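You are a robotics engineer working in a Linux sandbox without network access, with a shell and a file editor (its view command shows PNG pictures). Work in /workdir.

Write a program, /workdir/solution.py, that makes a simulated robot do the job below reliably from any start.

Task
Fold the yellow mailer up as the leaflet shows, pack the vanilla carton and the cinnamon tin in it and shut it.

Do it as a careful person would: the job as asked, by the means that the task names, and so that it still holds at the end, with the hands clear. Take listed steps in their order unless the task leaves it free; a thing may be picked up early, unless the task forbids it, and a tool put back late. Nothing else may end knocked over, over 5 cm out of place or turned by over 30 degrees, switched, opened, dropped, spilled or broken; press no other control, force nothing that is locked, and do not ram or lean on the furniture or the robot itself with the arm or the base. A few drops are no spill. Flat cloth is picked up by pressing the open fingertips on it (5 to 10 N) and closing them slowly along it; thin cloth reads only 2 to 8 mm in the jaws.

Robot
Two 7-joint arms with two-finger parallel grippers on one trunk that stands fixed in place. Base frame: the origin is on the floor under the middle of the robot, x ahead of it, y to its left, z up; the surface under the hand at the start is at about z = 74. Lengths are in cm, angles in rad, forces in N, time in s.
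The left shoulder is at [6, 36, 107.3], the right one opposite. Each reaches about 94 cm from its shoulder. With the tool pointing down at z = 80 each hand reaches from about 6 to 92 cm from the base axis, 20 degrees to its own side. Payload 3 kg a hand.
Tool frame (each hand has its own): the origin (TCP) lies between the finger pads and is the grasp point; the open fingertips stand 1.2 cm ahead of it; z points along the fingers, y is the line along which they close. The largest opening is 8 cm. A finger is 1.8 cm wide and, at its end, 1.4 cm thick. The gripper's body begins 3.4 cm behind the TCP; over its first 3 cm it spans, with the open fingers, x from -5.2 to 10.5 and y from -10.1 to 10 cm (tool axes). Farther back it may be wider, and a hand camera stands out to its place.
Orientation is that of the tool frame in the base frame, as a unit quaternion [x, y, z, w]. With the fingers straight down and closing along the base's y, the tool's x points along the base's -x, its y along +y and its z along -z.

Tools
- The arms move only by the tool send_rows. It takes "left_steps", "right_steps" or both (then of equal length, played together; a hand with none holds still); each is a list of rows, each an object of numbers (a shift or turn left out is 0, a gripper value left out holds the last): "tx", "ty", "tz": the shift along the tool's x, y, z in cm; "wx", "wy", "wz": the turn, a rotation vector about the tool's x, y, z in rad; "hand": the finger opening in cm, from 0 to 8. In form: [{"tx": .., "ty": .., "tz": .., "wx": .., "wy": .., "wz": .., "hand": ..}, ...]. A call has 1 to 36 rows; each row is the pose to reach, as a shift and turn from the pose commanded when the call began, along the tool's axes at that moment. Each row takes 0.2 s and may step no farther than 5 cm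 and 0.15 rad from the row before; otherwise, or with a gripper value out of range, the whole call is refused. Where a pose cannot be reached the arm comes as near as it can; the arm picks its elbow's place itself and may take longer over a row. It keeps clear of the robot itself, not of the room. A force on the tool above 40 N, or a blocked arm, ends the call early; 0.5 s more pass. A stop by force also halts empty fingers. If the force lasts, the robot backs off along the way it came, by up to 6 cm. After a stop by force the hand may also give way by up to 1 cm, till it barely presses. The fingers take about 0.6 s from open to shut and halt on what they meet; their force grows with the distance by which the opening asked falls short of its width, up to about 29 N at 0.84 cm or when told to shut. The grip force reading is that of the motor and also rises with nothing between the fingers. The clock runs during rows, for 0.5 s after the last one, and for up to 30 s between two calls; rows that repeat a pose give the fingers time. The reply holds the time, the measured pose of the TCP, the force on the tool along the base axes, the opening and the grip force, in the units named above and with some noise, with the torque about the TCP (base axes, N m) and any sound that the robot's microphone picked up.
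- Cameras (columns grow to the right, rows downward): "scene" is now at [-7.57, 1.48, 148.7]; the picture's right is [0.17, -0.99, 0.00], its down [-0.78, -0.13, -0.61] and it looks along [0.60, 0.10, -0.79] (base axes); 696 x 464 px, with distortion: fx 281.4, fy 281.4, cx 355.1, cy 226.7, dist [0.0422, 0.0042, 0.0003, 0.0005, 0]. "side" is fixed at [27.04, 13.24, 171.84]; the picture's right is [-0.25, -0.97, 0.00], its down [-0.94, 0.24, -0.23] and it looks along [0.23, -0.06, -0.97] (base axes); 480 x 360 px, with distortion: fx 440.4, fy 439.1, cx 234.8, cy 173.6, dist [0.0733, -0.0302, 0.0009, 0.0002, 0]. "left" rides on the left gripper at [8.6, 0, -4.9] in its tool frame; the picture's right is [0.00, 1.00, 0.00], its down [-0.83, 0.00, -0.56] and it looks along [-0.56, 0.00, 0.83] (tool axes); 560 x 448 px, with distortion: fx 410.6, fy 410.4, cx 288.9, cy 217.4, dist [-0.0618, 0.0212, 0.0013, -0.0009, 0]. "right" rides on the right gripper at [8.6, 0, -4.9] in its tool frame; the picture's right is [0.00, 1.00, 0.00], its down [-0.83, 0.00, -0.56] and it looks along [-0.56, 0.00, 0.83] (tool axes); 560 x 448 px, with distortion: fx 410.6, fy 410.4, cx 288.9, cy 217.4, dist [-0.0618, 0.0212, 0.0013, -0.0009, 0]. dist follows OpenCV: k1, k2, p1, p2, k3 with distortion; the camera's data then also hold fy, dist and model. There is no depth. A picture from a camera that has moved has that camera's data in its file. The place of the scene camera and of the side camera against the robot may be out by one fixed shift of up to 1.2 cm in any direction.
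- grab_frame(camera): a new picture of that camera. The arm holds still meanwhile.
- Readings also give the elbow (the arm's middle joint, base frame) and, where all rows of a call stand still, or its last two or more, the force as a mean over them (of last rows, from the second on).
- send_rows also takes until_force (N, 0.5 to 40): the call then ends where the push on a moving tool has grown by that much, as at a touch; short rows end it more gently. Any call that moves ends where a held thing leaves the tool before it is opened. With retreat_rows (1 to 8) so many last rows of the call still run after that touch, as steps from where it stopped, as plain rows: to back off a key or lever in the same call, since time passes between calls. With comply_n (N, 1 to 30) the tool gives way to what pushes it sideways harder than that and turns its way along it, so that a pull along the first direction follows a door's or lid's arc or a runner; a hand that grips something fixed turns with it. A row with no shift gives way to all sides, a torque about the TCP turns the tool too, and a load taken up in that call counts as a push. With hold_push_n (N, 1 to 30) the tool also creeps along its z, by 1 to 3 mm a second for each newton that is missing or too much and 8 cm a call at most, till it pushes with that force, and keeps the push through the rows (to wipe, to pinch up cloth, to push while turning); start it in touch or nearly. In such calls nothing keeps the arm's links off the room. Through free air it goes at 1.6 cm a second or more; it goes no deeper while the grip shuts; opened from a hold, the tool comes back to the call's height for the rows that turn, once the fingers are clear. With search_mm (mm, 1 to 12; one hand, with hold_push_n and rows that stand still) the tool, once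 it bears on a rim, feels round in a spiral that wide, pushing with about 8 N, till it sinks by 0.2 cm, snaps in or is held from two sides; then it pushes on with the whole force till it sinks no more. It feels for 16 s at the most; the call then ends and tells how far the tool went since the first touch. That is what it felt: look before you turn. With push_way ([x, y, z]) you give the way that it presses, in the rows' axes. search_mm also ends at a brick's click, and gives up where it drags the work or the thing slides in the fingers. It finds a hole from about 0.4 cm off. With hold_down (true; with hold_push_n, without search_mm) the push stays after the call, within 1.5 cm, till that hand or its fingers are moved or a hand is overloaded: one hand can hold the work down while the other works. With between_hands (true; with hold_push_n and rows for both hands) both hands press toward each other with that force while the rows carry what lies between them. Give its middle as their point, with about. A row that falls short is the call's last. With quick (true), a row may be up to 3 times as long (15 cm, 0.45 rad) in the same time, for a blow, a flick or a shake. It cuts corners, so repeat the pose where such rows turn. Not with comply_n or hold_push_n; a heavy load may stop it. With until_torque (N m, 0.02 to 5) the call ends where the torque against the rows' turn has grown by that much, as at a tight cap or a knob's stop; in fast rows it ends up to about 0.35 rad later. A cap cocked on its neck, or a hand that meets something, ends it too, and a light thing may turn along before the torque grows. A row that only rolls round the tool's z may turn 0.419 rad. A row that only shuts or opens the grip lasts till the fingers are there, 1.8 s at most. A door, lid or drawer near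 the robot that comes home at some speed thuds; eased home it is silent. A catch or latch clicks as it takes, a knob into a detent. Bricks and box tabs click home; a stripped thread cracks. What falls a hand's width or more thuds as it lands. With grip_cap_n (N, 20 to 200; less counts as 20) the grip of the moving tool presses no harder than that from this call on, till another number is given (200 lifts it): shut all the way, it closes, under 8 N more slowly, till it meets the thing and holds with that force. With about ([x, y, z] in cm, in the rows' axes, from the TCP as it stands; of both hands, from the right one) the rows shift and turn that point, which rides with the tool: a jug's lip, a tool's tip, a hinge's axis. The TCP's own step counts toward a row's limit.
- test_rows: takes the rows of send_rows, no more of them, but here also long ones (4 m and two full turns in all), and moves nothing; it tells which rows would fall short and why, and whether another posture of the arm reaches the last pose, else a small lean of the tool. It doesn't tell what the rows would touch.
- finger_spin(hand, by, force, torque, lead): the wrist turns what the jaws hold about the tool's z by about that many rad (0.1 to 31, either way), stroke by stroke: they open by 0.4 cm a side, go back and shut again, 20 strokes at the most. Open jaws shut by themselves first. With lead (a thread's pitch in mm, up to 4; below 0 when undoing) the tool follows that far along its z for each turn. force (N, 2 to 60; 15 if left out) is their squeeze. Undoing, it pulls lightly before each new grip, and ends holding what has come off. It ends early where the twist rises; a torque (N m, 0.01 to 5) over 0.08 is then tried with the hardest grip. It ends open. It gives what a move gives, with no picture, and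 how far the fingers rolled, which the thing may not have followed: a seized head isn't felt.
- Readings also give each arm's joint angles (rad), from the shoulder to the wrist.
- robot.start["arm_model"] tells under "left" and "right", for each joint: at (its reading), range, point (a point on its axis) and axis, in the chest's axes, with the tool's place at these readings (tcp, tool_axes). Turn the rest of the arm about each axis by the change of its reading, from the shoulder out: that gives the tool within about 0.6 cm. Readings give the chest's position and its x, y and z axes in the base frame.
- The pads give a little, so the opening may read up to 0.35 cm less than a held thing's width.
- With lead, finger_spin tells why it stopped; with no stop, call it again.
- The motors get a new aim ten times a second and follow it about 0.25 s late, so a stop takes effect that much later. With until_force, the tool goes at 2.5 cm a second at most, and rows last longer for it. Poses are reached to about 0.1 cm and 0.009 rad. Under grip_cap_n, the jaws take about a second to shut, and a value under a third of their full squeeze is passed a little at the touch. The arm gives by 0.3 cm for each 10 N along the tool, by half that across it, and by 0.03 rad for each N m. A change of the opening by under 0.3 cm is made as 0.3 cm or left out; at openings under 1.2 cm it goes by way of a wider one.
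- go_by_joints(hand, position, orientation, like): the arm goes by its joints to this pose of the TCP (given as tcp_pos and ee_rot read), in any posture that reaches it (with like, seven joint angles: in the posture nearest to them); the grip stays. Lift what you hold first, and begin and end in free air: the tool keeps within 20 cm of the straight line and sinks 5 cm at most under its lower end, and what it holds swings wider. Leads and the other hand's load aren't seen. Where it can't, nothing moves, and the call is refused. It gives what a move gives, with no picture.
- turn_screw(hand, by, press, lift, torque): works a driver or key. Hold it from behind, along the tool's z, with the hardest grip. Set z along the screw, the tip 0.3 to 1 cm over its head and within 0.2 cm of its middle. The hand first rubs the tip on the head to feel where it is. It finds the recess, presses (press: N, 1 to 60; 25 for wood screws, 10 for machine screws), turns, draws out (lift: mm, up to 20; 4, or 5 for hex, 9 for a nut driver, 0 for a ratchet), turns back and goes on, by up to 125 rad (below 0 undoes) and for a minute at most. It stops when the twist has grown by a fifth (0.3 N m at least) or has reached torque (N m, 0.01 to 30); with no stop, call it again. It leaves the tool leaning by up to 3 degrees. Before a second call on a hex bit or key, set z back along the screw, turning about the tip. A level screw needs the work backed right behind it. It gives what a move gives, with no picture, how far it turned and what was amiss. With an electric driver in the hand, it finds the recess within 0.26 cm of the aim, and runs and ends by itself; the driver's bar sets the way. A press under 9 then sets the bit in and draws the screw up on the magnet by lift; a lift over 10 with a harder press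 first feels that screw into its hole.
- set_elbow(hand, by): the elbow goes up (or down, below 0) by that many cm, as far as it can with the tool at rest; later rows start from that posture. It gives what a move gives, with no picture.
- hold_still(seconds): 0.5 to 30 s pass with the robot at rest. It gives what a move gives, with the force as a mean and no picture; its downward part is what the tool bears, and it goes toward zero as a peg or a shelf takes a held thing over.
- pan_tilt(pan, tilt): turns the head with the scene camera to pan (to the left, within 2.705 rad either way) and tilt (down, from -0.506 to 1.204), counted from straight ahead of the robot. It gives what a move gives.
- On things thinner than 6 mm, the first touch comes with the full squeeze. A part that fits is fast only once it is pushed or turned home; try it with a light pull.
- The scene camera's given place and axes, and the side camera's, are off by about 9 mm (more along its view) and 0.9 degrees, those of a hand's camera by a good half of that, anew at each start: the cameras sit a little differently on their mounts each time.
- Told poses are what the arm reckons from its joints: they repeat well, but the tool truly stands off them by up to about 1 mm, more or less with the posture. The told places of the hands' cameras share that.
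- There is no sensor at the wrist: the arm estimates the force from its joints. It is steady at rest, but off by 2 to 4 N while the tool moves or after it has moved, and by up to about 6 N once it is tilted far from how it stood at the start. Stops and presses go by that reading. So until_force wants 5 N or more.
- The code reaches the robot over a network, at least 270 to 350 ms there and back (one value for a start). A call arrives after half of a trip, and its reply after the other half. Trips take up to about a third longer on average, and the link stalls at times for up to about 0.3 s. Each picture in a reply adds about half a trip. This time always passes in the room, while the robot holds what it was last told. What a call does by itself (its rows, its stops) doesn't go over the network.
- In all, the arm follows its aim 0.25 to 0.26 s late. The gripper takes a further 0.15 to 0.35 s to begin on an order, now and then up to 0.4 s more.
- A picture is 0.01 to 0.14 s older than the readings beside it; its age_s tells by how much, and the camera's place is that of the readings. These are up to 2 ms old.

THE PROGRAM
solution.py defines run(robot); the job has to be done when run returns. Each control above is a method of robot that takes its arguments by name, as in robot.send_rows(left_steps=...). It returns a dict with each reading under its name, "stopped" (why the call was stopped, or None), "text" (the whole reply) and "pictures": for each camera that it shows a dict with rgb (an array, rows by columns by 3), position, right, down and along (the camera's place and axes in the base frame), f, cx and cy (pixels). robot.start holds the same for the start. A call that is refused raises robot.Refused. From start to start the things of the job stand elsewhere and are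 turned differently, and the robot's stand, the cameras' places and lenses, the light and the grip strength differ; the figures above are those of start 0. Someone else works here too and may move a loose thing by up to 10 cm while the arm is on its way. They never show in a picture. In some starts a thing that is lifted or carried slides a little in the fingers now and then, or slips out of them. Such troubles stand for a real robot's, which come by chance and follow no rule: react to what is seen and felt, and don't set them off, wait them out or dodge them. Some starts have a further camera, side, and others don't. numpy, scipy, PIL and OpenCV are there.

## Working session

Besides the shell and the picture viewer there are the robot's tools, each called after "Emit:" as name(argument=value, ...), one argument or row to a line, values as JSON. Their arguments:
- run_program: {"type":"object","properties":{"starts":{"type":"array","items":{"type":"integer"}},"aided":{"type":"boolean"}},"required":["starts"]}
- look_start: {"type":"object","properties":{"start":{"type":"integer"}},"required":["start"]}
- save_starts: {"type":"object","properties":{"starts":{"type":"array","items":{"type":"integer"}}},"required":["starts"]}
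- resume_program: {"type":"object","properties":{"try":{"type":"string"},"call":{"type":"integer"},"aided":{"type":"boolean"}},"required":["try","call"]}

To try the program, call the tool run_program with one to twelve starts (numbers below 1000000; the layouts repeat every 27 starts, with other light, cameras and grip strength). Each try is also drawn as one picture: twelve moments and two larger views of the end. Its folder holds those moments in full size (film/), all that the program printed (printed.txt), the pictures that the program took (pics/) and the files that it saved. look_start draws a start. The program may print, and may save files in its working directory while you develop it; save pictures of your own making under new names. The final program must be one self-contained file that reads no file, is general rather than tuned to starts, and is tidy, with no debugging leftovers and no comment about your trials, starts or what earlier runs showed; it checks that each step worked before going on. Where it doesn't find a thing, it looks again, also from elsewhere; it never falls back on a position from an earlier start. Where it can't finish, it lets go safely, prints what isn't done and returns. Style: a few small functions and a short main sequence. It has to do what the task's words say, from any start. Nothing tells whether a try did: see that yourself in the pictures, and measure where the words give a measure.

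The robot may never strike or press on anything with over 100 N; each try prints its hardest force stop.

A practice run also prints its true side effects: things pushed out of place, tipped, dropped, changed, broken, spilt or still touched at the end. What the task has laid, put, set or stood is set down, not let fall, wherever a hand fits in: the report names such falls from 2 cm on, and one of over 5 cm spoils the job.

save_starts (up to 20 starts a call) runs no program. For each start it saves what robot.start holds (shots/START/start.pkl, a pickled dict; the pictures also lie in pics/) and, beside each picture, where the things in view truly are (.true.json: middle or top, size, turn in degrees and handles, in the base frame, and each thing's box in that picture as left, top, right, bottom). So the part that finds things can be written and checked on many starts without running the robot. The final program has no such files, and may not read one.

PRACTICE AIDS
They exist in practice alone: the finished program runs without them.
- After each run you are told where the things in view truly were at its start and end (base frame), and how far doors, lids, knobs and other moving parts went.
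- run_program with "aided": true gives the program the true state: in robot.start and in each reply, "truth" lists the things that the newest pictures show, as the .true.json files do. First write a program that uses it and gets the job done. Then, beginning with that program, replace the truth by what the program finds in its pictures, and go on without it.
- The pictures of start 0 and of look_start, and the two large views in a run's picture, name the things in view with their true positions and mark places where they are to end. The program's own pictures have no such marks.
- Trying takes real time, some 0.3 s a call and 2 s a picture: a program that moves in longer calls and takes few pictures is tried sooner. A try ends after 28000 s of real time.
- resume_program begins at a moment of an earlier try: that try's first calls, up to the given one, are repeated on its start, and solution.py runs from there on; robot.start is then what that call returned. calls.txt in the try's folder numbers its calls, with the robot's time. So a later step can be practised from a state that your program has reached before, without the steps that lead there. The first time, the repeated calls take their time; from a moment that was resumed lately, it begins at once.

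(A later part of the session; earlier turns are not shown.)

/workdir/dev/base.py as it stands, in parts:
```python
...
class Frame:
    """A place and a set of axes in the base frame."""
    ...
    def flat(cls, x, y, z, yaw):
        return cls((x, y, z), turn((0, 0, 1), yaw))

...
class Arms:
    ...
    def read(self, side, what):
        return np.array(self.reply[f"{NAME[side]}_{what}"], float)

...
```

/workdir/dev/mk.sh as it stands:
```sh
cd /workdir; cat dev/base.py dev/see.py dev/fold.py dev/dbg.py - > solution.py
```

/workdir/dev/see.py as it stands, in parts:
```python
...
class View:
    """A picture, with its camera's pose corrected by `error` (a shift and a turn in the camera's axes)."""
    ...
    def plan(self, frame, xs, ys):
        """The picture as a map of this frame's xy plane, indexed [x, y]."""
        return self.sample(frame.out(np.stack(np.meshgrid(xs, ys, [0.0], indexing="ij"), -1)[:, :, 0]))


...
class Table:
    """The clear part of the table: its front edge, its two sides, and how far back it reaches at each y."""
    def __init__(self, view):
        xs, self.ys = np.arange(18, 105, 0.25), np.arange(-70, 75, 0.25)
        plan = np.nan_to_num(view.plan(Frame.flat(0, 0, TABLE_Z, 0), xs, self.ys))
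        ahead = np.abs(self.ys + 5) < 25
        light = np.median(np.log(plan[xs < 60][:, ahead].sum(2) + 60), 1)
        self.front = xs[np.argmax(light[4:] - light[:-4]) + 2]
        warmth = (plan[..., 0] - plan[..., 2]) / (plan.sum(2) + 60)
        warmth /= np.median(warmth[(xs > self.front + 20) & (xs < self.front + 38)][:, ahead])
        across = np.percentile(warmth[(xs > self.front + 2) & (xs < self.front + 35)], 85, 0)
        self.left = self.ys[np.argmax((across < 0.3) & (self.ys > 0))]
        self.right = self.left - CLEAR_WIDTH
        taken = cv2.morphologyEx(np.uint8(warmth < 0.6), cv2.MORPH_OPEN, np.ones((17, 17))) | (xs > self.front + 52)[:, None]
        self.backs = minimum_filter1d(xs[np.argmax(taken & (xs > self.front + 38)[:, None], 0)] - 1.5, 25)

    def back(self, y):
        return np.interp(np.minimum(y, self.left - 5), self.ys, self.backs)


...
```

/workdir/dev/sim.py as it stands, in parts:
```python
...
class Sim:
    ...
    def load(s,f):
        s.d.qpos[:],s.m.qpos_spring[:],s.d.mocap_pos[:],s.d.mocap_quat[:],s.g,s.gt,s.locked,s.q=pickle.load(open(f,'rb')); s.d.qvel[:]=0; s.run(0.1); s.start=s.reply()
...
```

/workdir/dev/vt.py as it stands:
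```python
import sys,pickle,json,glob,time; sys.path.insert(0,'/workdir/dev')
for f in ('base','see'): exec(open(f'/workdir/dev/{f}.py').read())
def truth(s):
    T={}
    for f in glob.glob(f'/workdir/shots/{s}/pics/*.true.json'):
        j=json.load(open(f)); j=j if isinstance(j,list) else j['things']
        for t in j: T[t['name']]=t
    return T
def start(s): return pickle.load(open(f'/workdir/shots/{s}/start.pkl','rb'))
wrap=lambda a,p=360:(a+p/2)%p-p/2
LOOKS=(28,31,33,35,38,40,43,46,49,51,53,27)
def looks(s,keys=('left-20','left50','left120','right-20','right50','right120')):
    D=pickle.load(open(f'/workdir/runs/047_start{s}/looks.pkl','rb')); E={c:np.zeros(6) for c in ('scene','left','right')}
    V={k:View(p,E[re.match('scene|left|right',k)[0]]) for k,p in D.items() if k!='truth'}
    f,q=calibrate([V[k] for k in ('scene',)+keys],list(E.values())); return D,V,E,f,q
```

```bash
cd /workdir; cat dev/sim.py; cat dev/kin.py; ls runs | tail -20; ls v | tail
```

```text
"""My own rough model of the mailer and two floating hands, for designing motions."""
import numpy as np, mujoco, cv2, pickle, sys
from scipy.spatial import ConvexHull
from scipy.spatial.transform import Rotation as Rot
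sys.path.insert(0,'/workdir/dev'); import kin
T=0.14
def mir(P,sx,sy=1): return [(x*sx,y*sy) for x,y in P]
def rectp(x0,x1,y0,y1): return [(x0,y0),(x1,y0),(x1,y1),(x0,y1)]
EAR=[(8.5,5.72),(13.2,5.72),(13.5,6.0),(13.5,9.8),(11,11.1),(8.5,11.15)]
WING=[(7.7,11.5),(8.6,11.7),(10,12.5),(11.5,14),(12.4,15.3),(12.8,16.5),(12.8,19.3),(7.7,21.25)]
TUCK=[(-7.3,21.78),(7.3,21.78),(7.3,25),(6.7,26.4),(5.3,27),(-5.3,27),(-6.7,26.4),(-7.3,25)]
PAN={'floor':(None,None,None,rectp(-8.82,8.82,-5.39,5.39),0),
 'front wall':('floor',(0,-5.4),(-1,0,0),rectp(-8.48,8.48,-11.3,-5.41),17),
 'back wall':('floor',(0,5.4),(1,0,0),rectp(-8.48,8.48,5.41,11.3),17),
 'lid':('back wall',(0,11.31),(1,0,0),rectp(-7.68,7.68,11.32,21.76),15.4),
 'tuck flap':('lid',(0,21.77),(1,0,0),TUCK,14.6)}
for n,s in (('left',-1),('right',1)):
    ax=(0,-s,0)
    PAN[n+' front ear']=('front wall',(8.49*s,0),ax,mir(EAR,s,-1),5.4)
    PAN[n+' back ear']=('back wall',(8.49*s,0),ax,mir(EAR,s),5.4)
    PAN[n+' lid wing']=('lid',(7.69*s,0),ax,mir(WING,s),9.8)
    PAN[n+' outer wall']=('floor',(8.83*s,0),ax,mir(rectp(8.84,14.72,-5.55,5.55),s),11)
    PAN[n+' wall top']=(n+' outer wall',(14.734*s,0),ax,mir(rectp(14.74,15.4,-5.15,5.15),s),10.3)
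    PAN[n+' inner wall']=(n+' wall top',(15.413*s,0),ax,mir([(15.42,-5.1),(21.15,-4.9),(21.15,4.9),(15.42,5.1)],s),10.2)
def box(x0,x1,y0,y1,z0,z1): return [(x,y,z) for x in (x0,x1) for y in (y0,y1) for z in (z0,z1)]
def ring(r,z0,z1,cx=0): return [(cx+r*np.cos(a),r*np.sin(a),z) for a in np.arange(12)*np.pi/6 for z in (z0,z1)]
HAND={'body':box(-1.5,1.5,-9.3,9.3,-3.6,-3.7)+box(-2.8,2.8,-10.2,10.2,-6,-11),'bb':box(-5.2,-2.8,-1.8,1.8,-4.8,-8.8),
 'cam':[(x,y,z) for x,z in ((7.3,-6.2),(9.3,-4.7),(10.9,-7),(9,-8.5)) for y in (-1.8,1.8)],
 'arm':[(x,y,z) for x,z in ((3,-8.4),(3,-9.4),(8.3,-7.5),(8,-6.6)) for y in (-.6,.6)],'wrist':ring(4.5,-11.5,-24)}
FING={'pad':box(-.9,.9,0,1.4,-.6,1.2),'sl':box(-1,1,.05,1.4,-.6,-.61)+box(-1.05,1.05,1.2,2.65,-2.6,-3.7)}
def fmt(v): return ' '.join('%g'%x for x in np.ravel(v))
class Sim:
    class Refused(Exception): pass
    def __init__(s,x=44.9,y=-6.1,yaw=-90,edge=38.5,mu=0.55,K=0.0118,items=(),rev=45):
        s.rev=np.radians(rev); s.meshes={}
        def geom(n,V,extra):
            V=s.meshes[n]=np.array(V,float)/100
            if len(V)==8 and all(len(set(V[:,k].round(6)))==2 for k in range(3)): return f'<geom name="{n}" type="box" pos="{fmt(V.mean(0))}" size="{fmt(np.ptp(V,axis=0)/2)}" {extra}/>'
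            return f'<geom name="{n}" type="mesh" mesh="{n}" {extra}/>'
        def body(n):
            par,piv,ax,P,L=PAN[n]; V=[(a,b,z) for a,b in P for z in (-T,T)]
            j='<freejoint name="free"/>' if par is None else f'<joint name="{n}" pos="{piv[0]/100} {piv[1]/100} 0" axis="{fmt(ax)}" stiffness="{K*L}" damping="{K*L*0.02}" armature="2e-5" range="-30 178"/>'
            pos='' if par else f'pos="{x/100} {y/100} {(74+T)/100}" euler="0 0 {yaw}"'
            return f'<body name="{n}" {pos}>{j}'+geom(n,V,f'density="160" friction="{mu}"')+''.join(body(c) for c in PAN if PAN[c][0]==n)+'</body>'
        w=body('floor')+geom('table',box(edge,edge+60,-70,45,70,74),f'friction="{mu}"'); act=eq=''
        for n,(a,b,c),p,yw,m in items:
            w+=f'<body name="{n}" pos="{p[0]/100} {p[1]/100} {(74+c/2)/100}" euler="0 0 {yw}"><freejoint/>'+geom(n,box(-a/2,a/2,-b/2,b/2,-c/2,c/2),f'mass="{m}" friction="{mu}"')+'</body>'
        for h,hy in (('left',.35),('right',-.35)):
            w+=f'<body name="{h}m" mocap="true" pos="0.55 {hy} 1.05" quat="0 0 1 0"><site name="{h}m"/></body><body name="{h}" pos="0.55 {hy} 1.05" quat="0 0 1 0" gravcomp="1"><freejoint/><site name="{h}"/><inertial pos="0 0 0" mass="1" diaginertia=".01 .01 .01"/>'
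            w+=''.join(geom(h+':'+n,V,'friction=".5"') for n,V in HAND.items())
            for f,sg in (('p',1),('n',-1)):
                w+=f'<body name="{h}{f}" gravcomp="1"><joint name="{h}{f}" type="slide" axis="0 {sg} 0" range="-.002 .041" damping="60"/><inertial pos="0 0 0" mass=".1" diaginertia="1e-4 1e-4 1e-4"/>'
                w+=''.join(geom(h+':'+n+f,np.array(V)*[1,sg,1],f'friction="{1.0 if n=="pad" else .5}" condim="4"') for n,V in FING.items())+'</body>'
                act+=f'<position name="{h}{f}" joint="{h}{f}" kp="7000" forcerange="-29 29"/>'
            w+='</body>'; eq+=f'<joint joint1="{h}p" joint2="{h}n" solref=".003 1"/>'
            for i,(k,d) in enumerate(((6600,160),(6600,160),(3300,115),(33,1.1),(33,1.1),(33,1.1))):
                act+=f'<position name="{h}{i}" site="{h}" refsite="{h}m" gear="{fmt(np.eye(6)[i])}" kp="{k}" kv="{d}"/>'
        assets=''.join(f'<mesh name="{n}" vertex="{fmt(V)}" inertia="convex"/>' for n,V in s.meshes.items())
        ex=''.join(f'<exclude body1="floor" body2="{n} inner wall"/><exclude body1="{n} outer wall" body2="{n} inner wall"/>' for n in ('left','right'))
        s.m=mujoco.MjModel.from_xml_string(f'<mujoco><option timestep=".001" integrator="implicitfast" cone="elliptic" impratio="10" noslip_iterations="3"><flag multiccd="enable"/></option><default><geom solref=".003 1" solimp=".98 .995 .0005"/></default><asset>{assets}</asset><worldbody>{w}</worldbody><contact>{ex}</contact><equality>{eq}</equality><actuator>{act}</actuator></mujoco>')
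        s.d=mujoco.MjData(s.m); s.H=[n for n in PAN if n!='floor']; s.ix=np.array([s.m.joint(n).qposadr[0] for n in s.H])
        s.g={'left':8.,'right':8.}; s.gt=dict(s.g); s.items=[i[0] for i in items]; s.hits={}; s.frames=[]; s.locked=set(); s.q={h:None for h in s.g}; s.film=0; s.check=True; s.margin={}
        s.faces={}
        for n,V in s.meshes.items():
            hl=ConvexHull(V); F={}
            for e,sx in zip(hl.equations,hl.simplices): F.setdefault(tuple(e.round(4)),set()).update(sx)
            s.faces[n]=[]
            for e,ids in F.items():
                P=V[list(ids)]; nn=np.array(e[:3]); c=P.mean(0); u=P[0]-c; v=np.cross(nn,u)
                s.faces[n].append((P[np.argsort(np.arctan2((P-c)@v,(P-c)@u))],nn))
        for h in s.g:
            for f in 'pn': s.d.joint(h+f).qpos=0.04
        s.run(0.1); s.start=s.reply()
    def set(s,**kw):
        for k,v in kw.items():
            for i,n in enumerate(s.H):
                if ''.join(w[0] for w in n.split())==k: s.d.qpos[s.ix[i]]=s.m.qpos_spring[s.ix[i]]=np.radians(v)
        s.run(0.5); s.start=s.reply()
    def save(s,f): pickle.dump((s.d.qpos.copy(),s.m.qpos_spring.copy(),s.d.mocap_pos.copy(),s.d.mocap_quat.copy(),s.g,s.gt,s.locked,s.q),open(f,'wb'))
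    def load(s,f):
        s.d.qpos[:],s.m.qpos_spring[:],s.d.mocap_pos[:],s.d.mocap_quat[:],s.g,s.gt,s.locked,s.q=pickle.load(open(f,'rb')); s.d.qvel[:]=0; s.run(0.1); s.start=s.reply()
    def mid(s,h): return s.m.body(h+'m').mocapid[0]
    def aim(s,h): i=s.mid(h); return s.d.mocap_pos[i]*100,Rot.from_quat(np.roll(s.d.mocap_quat[i],-1)).as_matrix()
    def setaim(s,h,p,R): i=s.mid(h); s.d.mocap_pos[i]=p/100; s.d.mocap_quat[i]=np.roll(Rot.from_matrix(R).as_quat(),1)
    def force(s,h):
        F=np.zeros(3); f=np.zeros(6)
        for i in range(s.d.ncon):
            c=s.d.contact[i]; a,b=s.m.geom(c.geom1).name,s.m.geom(c.geom2).name
            if a.startswith(h+':')==b.startswith(h+':'): continue
            mujoco.mj_contactForce(s.m,s.d,i,f); F+=(c.frame.reshape(3,3).T@f[:3])*(1 if b.startswith(h+':') else -1)
            k=(a,b) if a.startswith(h+':') else (b,a); s.hits[k]=max(s.hits.get(k,0),f[0])
        return F
    physics=True
    def tick(s):
        if not s.physics: return
        for h in s.g:
            s.g[h]+=np.clip(s.gt[h]-s.g[h],-.13,.13)
            for f in 'pn': s.d.actuator(h+f).ctrl=s.g[h]/200 if s.g[h]>0.01 else -0.004
        q=s.d.qpos[s.ix]; r=s.m.qpos_spring[s.ix]
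        r=np.minimum(np.maximum(r,0.6*(q-0.175)),np.maximum(q+np.minimum(s.rev,0.175+np.abs(r)*0.667),0.6*(q+0.175)))
        for n in ('left','right'):
            i=[s.H.index(n+k) for k in (' outer wall',' wall top',' inner wall')]; a=np.cumsum(q[i])
            x=8.83+5.9*np.cos(a[0])+.68*np.cos(a[1])+5.8*np.cos(a[2]); z=5.9*np.sin(a[0])+.68*np.sin(a[1])+5.8*np.sin(a[2])
            if 7.95<x<9 and z<.6 and a[2]>4: s.locked.add(n)
            if n in s.locked: r[i]=np.pi/2; s.m.jnt_stiffness[[s.m.joint(s.H[k]).id for k in i]]=2
        s.m.qpos_spring[s.ix]=r
        mujoco.mj_step(s.m,s.d,10)
    def run(s,t):
        for _ in range(int(t*100)): s.tick()
    def reach(s,h,p,R,like=None):
        if not s.check: return
        if like is not None: s.q[h]=np.array(like)
        if s.q[h] is None: s.q[h]=np.array([0,-.1,0,2.2,0,1,0.])
        q,e,mg=kin.ik(h,p,R,s.q[h],it=30); s.q[h]=q; lo,hi=np.array(kin.MODEL[h]['range']).T
        if e>0.01: s.margin[h+' UNREACH']=p.round(1).tolist()
        s.margin[h]=min(s.margin.get(h,(9,)),(round(float(mg),2),int(np.minimum(q-lo,hi-q).argmin()+1)))
    def send_rows(s,left_steps=None,right_steps=None,until_force=None,**kw):
        W={h:r for h,r in (('left',left_steps),('right',right_steps)) if r}; st={h:s.aim(h) for h in W}; stop=None; F0={h:s.force(h) for h in W}
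        for i in range(len(next(iter(W.values())))):
            seg={}
            for h,rows in W.items():
                r=rows[i]; p0,R0=st[h]; a,A=s.aim(h)
                p=p0+R0@[r.get(k,0) for k in ('tx','ty','tz')]; R=R0@Rot.from_rotvec([r.get(k,0) for k in ('wx','wy','wz')]).as_matrix()
                seg[h]=(a,p-a,A,Rot.from_matrix(A.T@R).as_rotvec()); s.reach(h,p,R)
                assert np.linalg.norm(p-a)<5.01 and np.linalg.norm(seg[h][3])<0.42
                if 'hand' in r: s.gt[h]=r['hand']
            for k in range(1,21) if s.physics else (20,):
                for h,(a,dp,A,v) in seg.items(): s.setaim(h,a+dp*k/20,A@Rot.from_rotvec(v*k/20).as_matrix())
                s.tick()
                if k%5==0:
                    for h in s.g:
                        F=s.force(h)
                        if np.linalg.norm(F)>45 or (until_force and h in W and np.linalg.norm(F-F0[h])>until_force): stop='force %s %.0f row %d'%(h,np.linalg.norm(F),i)
                if stop: break
            if stop:
                for h in W: s.setaim(h,s.d.body(h).xpos*100,s.d.body(h).xmat.reshape(3,3))
                break
            if s.film and i%s.film==s.film-1: s.snap()
        s.run(0.5); return s.reply(stop)
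    def go_by_joints(s,hand,position,orientation,**kw):
        p=np.array(position); R=Rot.from_quat(orientation).as_matrix(); s.setaim(hand,p,R); s.reach(hand,p,R,kw.get('like'))
        a=s.m.jnt_qposadr[s.m.body(hand).jntadr[0]]; s.d.qpos[a:a+7]=np.r_[p/100,np.roll(orientation,1)]; s.run(0.2); return s.reply()
    def hold_still(s,seconds): s.run(min(1,seconds)); return s.reply()
    def grab_frame(s,camera): return dict(truth=s.truth(),pictures={camera:{}})
    def truth(s):
        b=s.d.body('floor'); R=b.xmat.reshape(3,3)
        t=[dict(name='yellow mailer',centre=(b.xpos*100).round(2).tolist(),yaw=round(float(np.degrees(np.arctan2(R[1,0],R[0,0]))),1),tilt=round(float(np.degrees(np.arccos(min(1,R[2,2]))))))]
        for n in s.items:
            b=s.d.body(n); R=b.xmat.reshape(3,3); t.append(dict(name=n,centre=(b.xpos*100).round(2).tolist(),yaw=round(float(np.degrees(np.arctan2(R[1,0],R[0,0]))),1)))
        return t+[dict(name='yellow mailer '+n,now=round(float(np.degrees(s.d.qpos[i])),1)) for n,i in zip(s.H,s.ix)]
    def reply(s,stop=None):
        r=dict(t=round(s.d.time,1),stopped=stop,text='stopped '+stop if stop else 't:',truth=s.truth())
        for h in s.g:
            b=s.d.body(h); r[h+'_tcp_pos']=(b.xpos*100).tolist(); r[h+'_ee_rot']=np.roll(b.xquat,-1).tolist()
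            if not s.physics: p,R=s.aim(h); r[h+'_tcp_pos']=p; r[h+'_ee_rot']=Rot.from_matrix(R).as_quat()
            r[h+'_contact_force']=s.force(h).round(1).tolist(); r[h+'_gripper_width']=round(float(s.d.joint(h+'p').qpos[0]+s.d.joint(h+'n').qpos[0])*100,2)
        return r
    def report(s):
        print('      hits',{a[0]+a[a.index(':'):]+'>'+(b if ':' in b else ''.join(w[0] for w in b.split())):round(float(v)) for (a,b),v in s.hits.items()},s.margin); s.hits={}; s.margin={}
    views=((30,25),)
    def render(s,az,el,size=(380,320),scale=7.5,at=(0,2,7)):
        b=s.d.body('floor'); R=b.xmat.reshape(3,3); yaw=np.arctan2(R[1,0],R[0,0]); Z=Rot.from_rotvec([0,0,yaw]).as_matrix()
        c=np.r_[b.xpos[:2]*100,74]+Z@at; az=np.radians(az); el=np.radians(el)
        to=Z@[np.sin(az)*np.cos(el),-np.cos(az)*np.cos(el),np.sin(el)]; rt=Z@[np.cos(az),np.sin(az),0]; up=np.cross(to,rt); C=np.stack([rt,-up,to])
        W,H=size; im=np.full((H,W,3),255,np.uint8); zb=np.full((H,W),-1e9); U,V=np.meshgrid(np.arange(W),np.arange(H))
        for n,F in s.faces.items():
            b=s.d.body(s.m.geom(n).bodyid[0]); R=C@b.xmat.reshape(3,3); o=C@(b.xpos*100-c)
            col=np.array((40,200,250) if n in PAN else (200,215,230) if n=='table' else (250,170,140) if n.startswith('left:') else (150,230,150) if n.startswith('right:') else (60,60,220))
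            for P,nn in F:
                nn=R@nn
                if nn[2]<0.01: continue
                Q=(P*100@R.T+o)*scale+[W/2,H/2,0]; mk=np.zeros((H,W),np.uint8); pts=np.round(Q[:,:2]*16).astype(np.int32)
                cv2.fillConvexPoly(mk,pts,1,shift=4); cv2.polylines(mk,[pts],True,2,shift=4); k=mk>0
                z=np.clip(Q[0,2]-(nn[0]*(U[k]-Q[0,0])+nn[1]*(V[k]-Q[0,1]))/nn[2],Q[:,2].min(),Q[:,2].max()); ok=z>zb[k]
                ii=(V[k][ok],U[k][ok]); zb[ii]=z[ok]; im[ii]=np.where((mk[ii]==2)[:,None],col*0.3,col*(0.6+0.4*abs(nn@[.3,-.6,.74])))
        return im
    def snap(s,tag=''):
        for v in s.views:
            im=s.render(*v); cv2.putText(im,'%s %.1f'%(tag,s.d.time),(3,14),0,0.45,(0,0,0),1); s.frames.append(im)
    def sheet(s,f='/workdir/v/s.png',cols=4):
        F=s.frames+[s.frames[0]*0+255]*(-len(s.frames)%cols); cv2.imwrite(f,np.vstack([np.hstack(F[i:i+cols]) for i in range(0,len(F),cols)])); s.frames=[]
import numpy as np, pickle
from scipy.spatial.transform import Rotation as Rot
MODEL=pickle.load(open('/workdir/shots/0/start.pkl','rb'))['arm_model']; CH=np.array([0,0,107.3])
def rod(a,t):
    K=np.array([[0,-a[2],a[1]],[a[2],0,-a[0]],[-a[1],a[0],0]]); return np.eye(3)+np.sin(t)*K+(1-np.cos(t))*K@K
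def fk(h,q):
    m=MODEL[h]; R=np.eye(3); t=CH.copy(); pts=[]; ax=[]
    for i in range(7):
        a=np.array(m['axis'][i]); a=a/np.linalg.norm(a); p=np.array(m['point'][i])
        pts.append(R@p+t); ax.append(R@a)
        Q=rod(a,q[i]-m['at'][i]); t=t+R@(p-Q@p); R=R@Q
    return R@np.array(m['tcp'])+t, R@np.array(m['tool_axes']).T, np.array(pts), np.array(ax)
HOME=np.array([0.1,0.1,0.1,2.1,0,0.9,0.3])
def ik(h,p,R,q=None,pull=0.0,it=200):
    q=np.array(HOME if q is None else q,float); lo,hi=np.array(MODEL[h]['range']).T
    for k in range(it):
        t,Q,pts,ax=fk(h,q); e=np.r_[(p-t)/30,Rot.from_matrix(R@Q.T).as_rotvec()]
        J=np.vstack([np.cross(ax,t-pts).T/30,ax.T]); Ji=J.T@np.linalg.inv(J@J.T+1e-3*np.eye(6))
        dq=Ji@e
        if pull and k<it-30:
            mid=(lo+hi)/2; g=-((q-mid)/(hi-lo)*2)**3; dq+=(np.eye(7)-Ji@J)@g*pull
        elif np.linalg.norm(e)<1e-4: break
        q=np.clip(q+dq*min(1,0.3/np.abs(dq).max()),lo,hi)
    return q,np.linalg.norm(e),np.min(np.minimum(q-lo,hi-q))
039_start22
040_start22
041_start22
042_start22
043_start22
044_start22
045_start22
046_start22
047_start27
047_start28
047_start31
047_start33
047_start35
047_start38
047_start40
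047_start43
047_start46
047_start49
047_start51
047_start53
a.png
blank.png
hand.png
leaf.png
m_scene0.png
m_scene1.png
m_side0.png
m_side1.png
rect.png
s.png
```

```bash
cd /workdir; cat > dev/v4.py <<'E'
exec(open('/workdir/dev/vt.py').read())
CAL=pickle.load(open('/workdir/dev/cal.pkl','rb'))
print(type(CAL), list(CAL)[:3], CAL[list(CAL)[0]])
E
python3 dev/v4.py
```

```text
<class 'dict'> [28, 31, 33] ({'scene': array([-0.75374091,  0.6046957 ,  0.5776857 , -0.02204551,  0.00622284,
       -0.01180638]), 'left': array([-0.08565608,  0.65066624, -0.17357619,  0.00588024, -0.00680233,
       -0.00109416]), 'right': array([ 0.24676864, -0.15000731,  1.1725531 , -0.00449199,  0.00907304,
       -0.00261254])}, array([51.37754014, -7.38434426, 74.        ]), np.float64(-63.16957269473939))
```

View /workdir/start0/pics/000_scene.png

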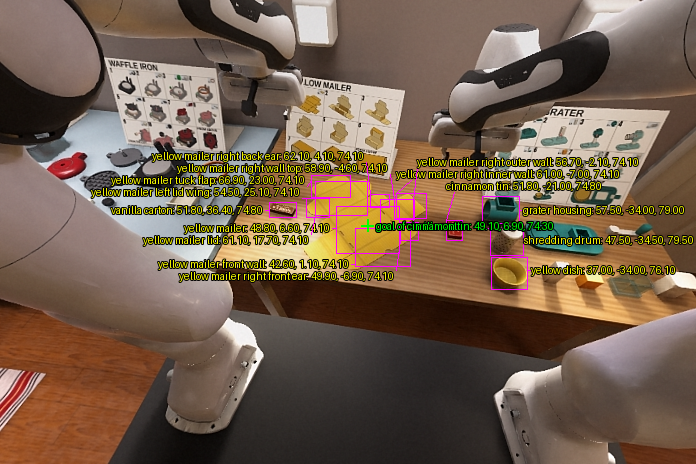

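```bash
cd /workdir; python3 - <<'E'
import re
s=open('dev/see.py').read()
old=s[s.index("        taken = cv2.morphologyEx"):s.index("    def back(self, y)")]
new='''        taken = cv2.morphologyEx(np.uint8(warmth < 0.6), cv2.MORPH_CLOSE, np.ones((13, 1)))
        taken = cv2.morphologyEx(taken, cv2.MORPH_OPEN, np.ones((25, 9))) | (xs > self.front + 52)[:, None]
        self.backs = minimum_filter1d(xs[np.argmax(taken & (xs > self.front + 38)[:, None], 0)] - 1.5, 25)

'''
open('dev/see.py','w').write(s.replace(old,new))
E
cat > dev/v4.py <<'E'
exec(open('/workdir/dev/vt.py').read())
CAL=pickle.load(open('/workdir/dev/cal.pkl','rb')); ims=[]
for s in LOOKS[:int(sys.argv[1])]:
    D=pickle.load(open(f'/workdir/runs/047_start{s}/looks.pkl','rb')); v=View(D['scene'],CAL[s][0]['scene']); T=Table(v)
    xs=np.arange(T.front+62,T.front-5,-0.25); ys=np.arange(T.left+10,T.left-95,-0.25)
    im=np.nan_to_num(v.plan(Frame.flat(0,0,74,0),xs,ys)).astype(np.uint8).copy()
    P=lambda x,y:(int((ys[0]-y)*4),int((xs[0]-x)*4))
    pts=[P(T.front,T.left),P(T.front,T.right)]+[P(T.back(y),y) for y in np.arange(T.right,T.left)]
    cv2.polylines(im,[np.int32(pts)],True,(0,255,0),1); ims.append(im[:268,:420,::-1])
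    print(s,T.front,T.left,[round(float(T.back(T.left-d)-T.front)) for d in range(5,85,8)])
cv2.imwrite('/workdir/v/a.png',np.vstack([np.hstack(ims[i:i+3]) for i in range(0,len(ims),3)]))
E
python3 dev/v4.py 12
```

```text
28 33.75 26.5 [51, 51, 43, 44, 44, 46, 51, 51, 51, 51]
31 33.75 26.75 [51, 45, 51, 45, 51, 44, 51, 51, 51, 51]
33 33.75 41.0 [51, 51, 51, 37, 49, 40, 44, 44, 51, 51]
35 39.0 26.75 [51, 47, 47, 45, 51, 44, 51, 51, 51, 51]
38 33.75 36.5 [51, 40, 40, 41, 51, 42, 51, 48, 51, 51]
40 43.75 36.5 [51, 51, 39, 39, 42, 51, 44, 51, 51, 51]
43 33.75 36.75 [51, 51, 46, 51, 44, 51, 42, 49, 49, 51]
46 38.5 36.5 [51, 51, 51, 48, 51, 44, 40, 50, 45, 51]
49 39.0 31.5 [43, 50, 40, 51, 42, 51, 51, 51, 51, 51]
51 33.5 27.0 [51, 51, 51, 44, 43, 43, 42, 51, 50, 51]
53 38.75 36.75 [51, 51, 51, 44, 45, 45, 51, 46, 51, 51]
27 29.0 51.25 [51, 51, 46, 51, 44, 42, 45, 51, 51, 51]
```

View /workdir/v/a.png

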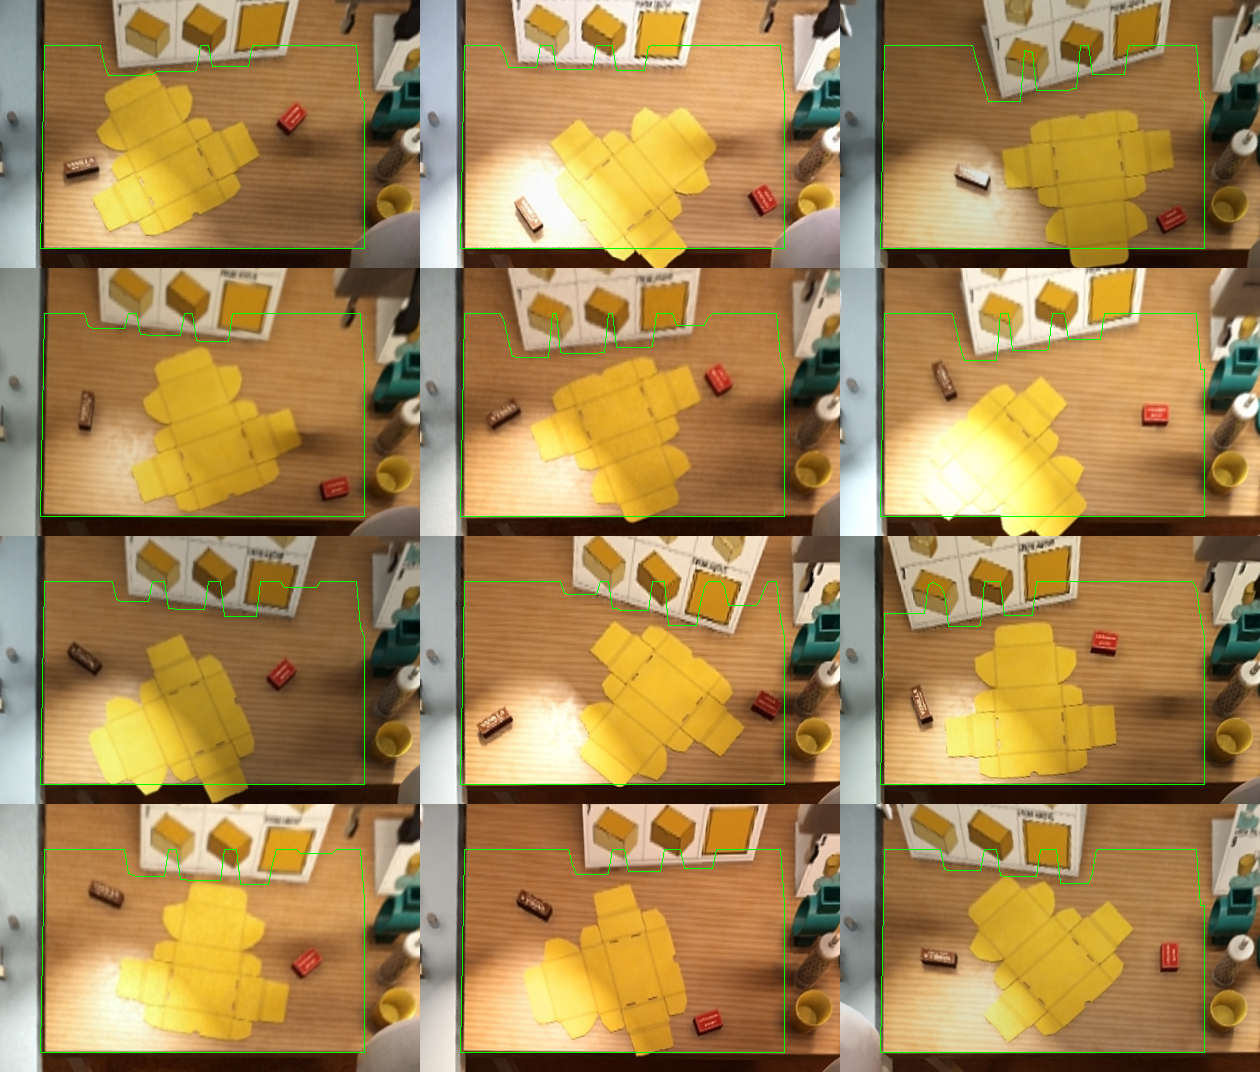

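```bash
cd /workdir; python3 - <<'E'
s=open('dev/see.py').read()
old=s[s.index("        taken = cv2.morphologyEx"):s.index("    def back(self, y)")]
new='''        pale = (warmth < 0.6) & (xs > self.front + 35)[:, None] & (self.ys > self.right) & (self.ys < self.left - 2)
        taken = np.uint8(np.ones_like(pale) * (xs > self.front + 52)[:, None])
        for patch in cv2.findContours(np.uint8(pale), cv2.RETR_EXTERNAL, cv2.CHAIN_APPROX_SIMPLE)[0]:
            if cv2.contourArea(cv2.convexHull(patch)) > 1500:
                cv2.fillPoly(taken, [cv2.convexHull(patch)], 1)
        self.backs = minimum_filter1d(xs[np.argmax(taken, 0)] - 1, 17)

'''
open('dev/see.py','w').write(s.replace(old,new))
E
python3 dev/v4.py 12
```

```text
28 33.75 26.5 [51, 50, 44, 44, 44, 45, 46, 46, 50, 51]
31 33.75 26.75 [51, 46, 45, 45, 45, 44, 44, 48, 51, 51]
33 33.75 41.0 [51, 51, 45, 36, 38, 40, 42, 44, 46, 51]
35 39.0 26.75 [51, 48, 46, 46, 44, 44, 43, 50, 51, 51]
38 33.75 36.5 [51, 42, 40, 41, 42, 42, 43, 46, 51, 51]
40 43.75 36.5 [51, 51, 42, 40, 41, 43, 44, 46, 51, 51]
43 33.75 36.75 [51, 51, 46, 45, 44, 43, 42, 41, 46, 51]
46 38.5 36.5 [51, 51, 51, 47, 45, 42, 40, 38, 36, 51]
49 39.0 31.5 [40, 38, 40, 41, 42, 44, 51, 51, 51, 51]
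51 33.5 27.0 [51, 51, 47, 44, 44, 43, 42, 42, 42, 51]
53 38.75 36.75 [51, 51, 51, 46, 45, 46, 46, 46, 46, 51]
27 29.0 51.25 [49, 46, 46, 44, 44, 42, 44, 50, 51, 51]
```

View /workdir/v/a.png

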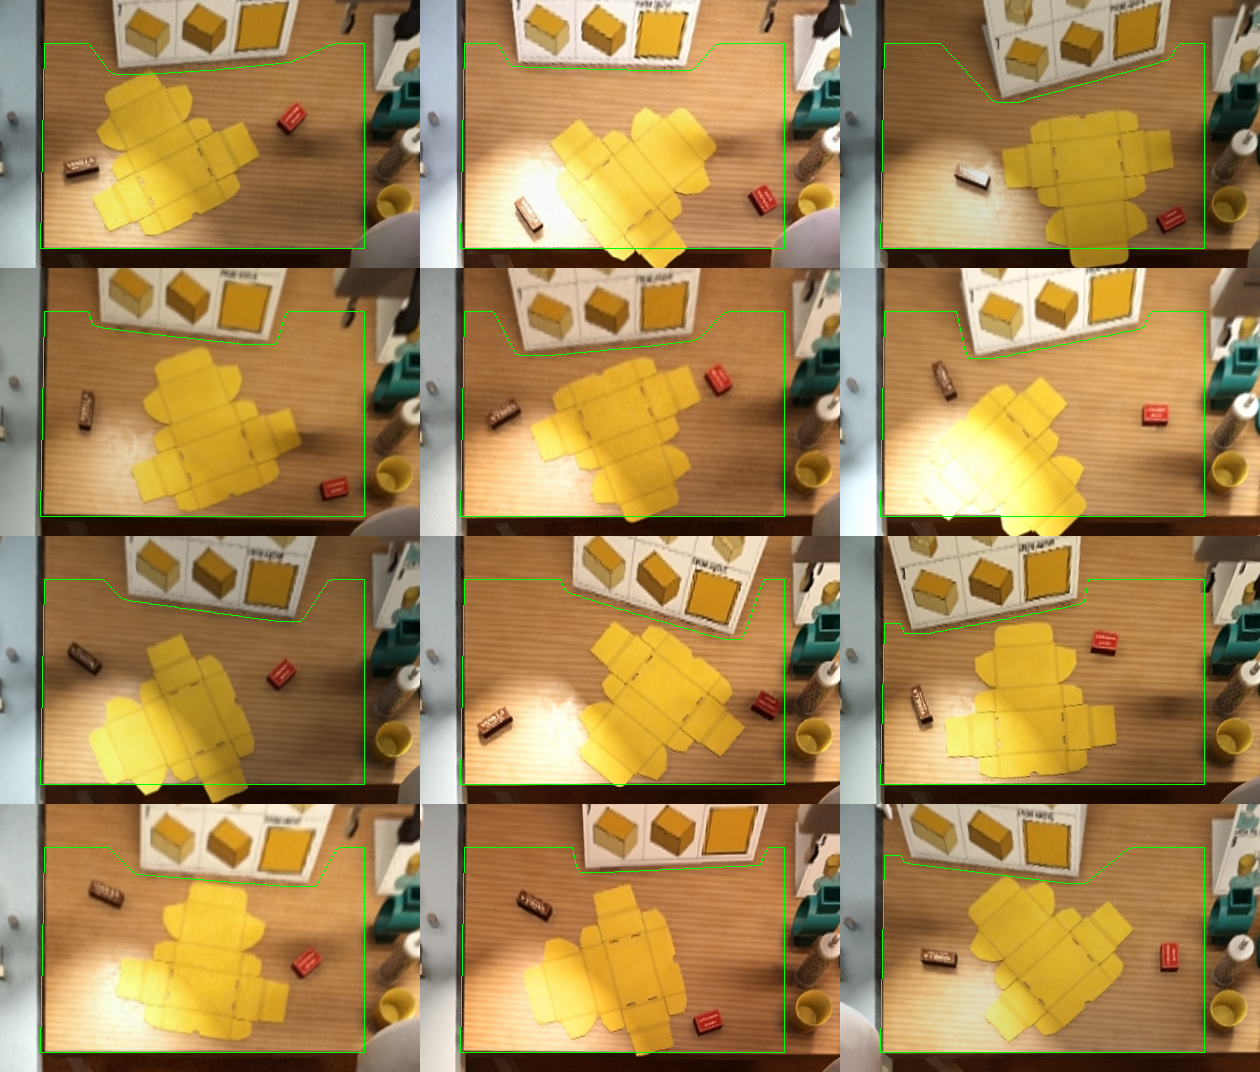

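```bash
cd /workdir
python3 - <<'E'
exec(open('/workdir/dev/vt.py').read())
T=truth(6)
print([k for k in T if 'mailer' not in k])
for k in T:
    if 'leaf' in k: print(k,T[k])
TB=pickle.load(open('/workdir/dev/tables.pkl','rb'))
for s in range(27):
    S=start(s); t=Table(View(S['pictures']['scene'],np.zeros(6))); T=truth(s); m=T['yellow mailer']
    print(s,TB[s],t.front,t.left,[round(float(t.back(t.left-d)-t.front)) for d in range(5,85,8)],np.round(m['centre'][:2]),round(m['yaw']),np.round(T['vanilla carton']['centre'][:2]),np.round(T['cinnamon tin']['centre'][:2]))
E
```

```text
['vanilla carton', 'cinnamon tin', 'shredding drum', 'grater housing', 'yellow dish', 'grater column']
0 (28.5, 51.7) 28.5 52.5 [49, 47, 46, 45, 44, 43, 44, 50, 51, 51] [49.  7.] -48 [52. 36.] [ 52. -21.]
1 (33.5, 26.7) 32.5 27.5 [51, 50, 44, 44, 44, 44, 45, 45, 46, 50] [51. -7.] -63 [53. 16.] [ 65. -36.]
2 (33.5, 31.7) 33.75 31.75 [51, 51, 42, 41, 42, 43, 44, 46, 49, 51] [53. -8.] 108 [62. 23.] [ 53. -36.]
3 (38.5, 31.7) 38.75 34.0 [51, 51, 51, 48, 45, 43, 41, 39, 38, 48] [57. -1.] -170 [61. 23.] [ 56. -36.]
4 (33.5, 26.7) 34.0 28.5 [51, 48, 47, 46, 46, 46, 46, 50, 51, 51] [ 47. -13.] -140 [41. 10.] [ 45. -48.]
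5 (43.5, 46.7) 43.0 47.75 [37, 36, 48, 47, 46, 45, 44, 43, 42, 42] [59.  6.] -97 [61. 35.] [ 63. -29.]
6 (33.5, 41.7) 33.75 42.75 [51, 51, 51, 39, 39, 42, 44, 46, 48, 51] [ 56. -11.] 97 [51. 18.] [ 40. -31.]
7 (38.5, 41.7) 39.0 44.75 [51, 51, 51, 47, 45, 42, 40, 38, 36, 38] [57.  0.] -120 [76. 17.] [ 75. -32.]
8 (38.5, 26.7) 38.0 26.5 [40, 34, 34, 36, 38, 40, 42, 51, 51, 51] [ 54. -17.] -69 [64. 15.] [ 46. -47.]
9 (38.5, 41.7) 39.0 44.25 [51, 51, 46, 46, 46, 45, 45, 45, 51, 51] [61. 11.] -173 [52. 29.] [ 61. -25.]
10 (43.5, 46.7) 43.75 46.0 [34, 34, 35, 38, 40, 44, 46, 51, 51, 51] [62.  0.] -136 [56. 32.] [ 54. -25.]
11 (33.5, 36.7) 35.75 36.75 [51, 46, 42, 43, 44, 44, 45, 47, 51, 51] [59. -2.] 111 [59. 26.] [ 67. -28.]
12 (43.5, 36.7) 45.5 36.25 [45, 48, 51, 45, 44, 44, 44, 44, 44, 51] [58. -2.] -82 [59. 27.] [ 59. -30.]
13 (43.5, 36.7) 43.25 37.25 [51, 51, 43, 39, 38, 37, 36, 36, 35, 34] [60.  8.] 134 [77. 20.] [ 68. -32.]
14 (33.5, 36.7) 33.25 36.75 [51, 48, 46, 46, 45, 44, 43, 43, 50, 51] [45. -1.] -59 [63. 26.] [ 66. -22.]
15 (33.5, 31.7) 33.75 33.25 [51, 49, 44, 44, 45, 45, 46, 46, 51, 51] [58. -5.] -16 [45. 22.] [ 63. -25.]
16 (33.5, 36.7) 34.0 39.25 [45, 46, 50, 48, 47, 46, 44, 44, 45, 51] [50. -2.] 23 [64. 26.] [ 60. -24.]
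17 (38.5, 41.7) 39.25 42.0 [51, 47, 50, 48, 47, 45, 44, 43, 42, 51] [52.  3.] -115 [68. 26.] [ 69. -25.]
18 (33.5, 41.7) 34.5 41.0 [51, 48, 46, 47, 47, 47, 48, 51, 51, 51] [58. -2.] -22 [55. 36.] [ 43. -21.]
19 (38.5, 36.7) 38.5 37.25 [50, 42, 36, 35, 36, 36, 36, 36, 36, 34] [ 62. -15.] 50 [54. 28.] [ 57. -40.]
20 (33.5, 31.7) 34.0 34.0 [51, 51, 51, 47, 46, 46, 45, 45, 44, 51] [44. -9.] -81 [54. 17.] [ 58. -25.]
21 (33.5, 36.7) 34.75 37.5 [51, 47, 45, 45, 45, 46, 47, 48, 51, 51] [55. -3.] -46 [51. 22.] [ 58. -31.]
22 (38.5, 31.7) 39.75 36.5 [43, 41, 42, 43, 44, 45, 46, 51, 50, 51] [52. -6.] -86 [58. 21.] [ 73. -24.]
23 (33.5, 36.7) 33.5 35.75 [51, 46, 40, 39, 41, 42, 44, 45, 50, 51] [ 53. -14.] 46 [47. 27.] [ 40. -37.]
24 (33.5, 26.7) 35.25 26.25 [51, 51, 51, 46, 45, 44, 43, 42, 38, 34] [ 49. -14.] -99 [72. 10.] [ 55. -39.]
25 (38.5, 36.7) 39.5 37.25 [51, 51, 44, 44, 44, 45, 45, 46, 48, 51] [57.  5.] -160 [52. 23.] [ 46. -19.]
26 (38.5, 36.7) 41.0 35.75 [51, 51, 51, 51, 48, 48, 48, 49, 50, 50] [59. -6.] 16 [74. 18.] [ 46. -25.]
```

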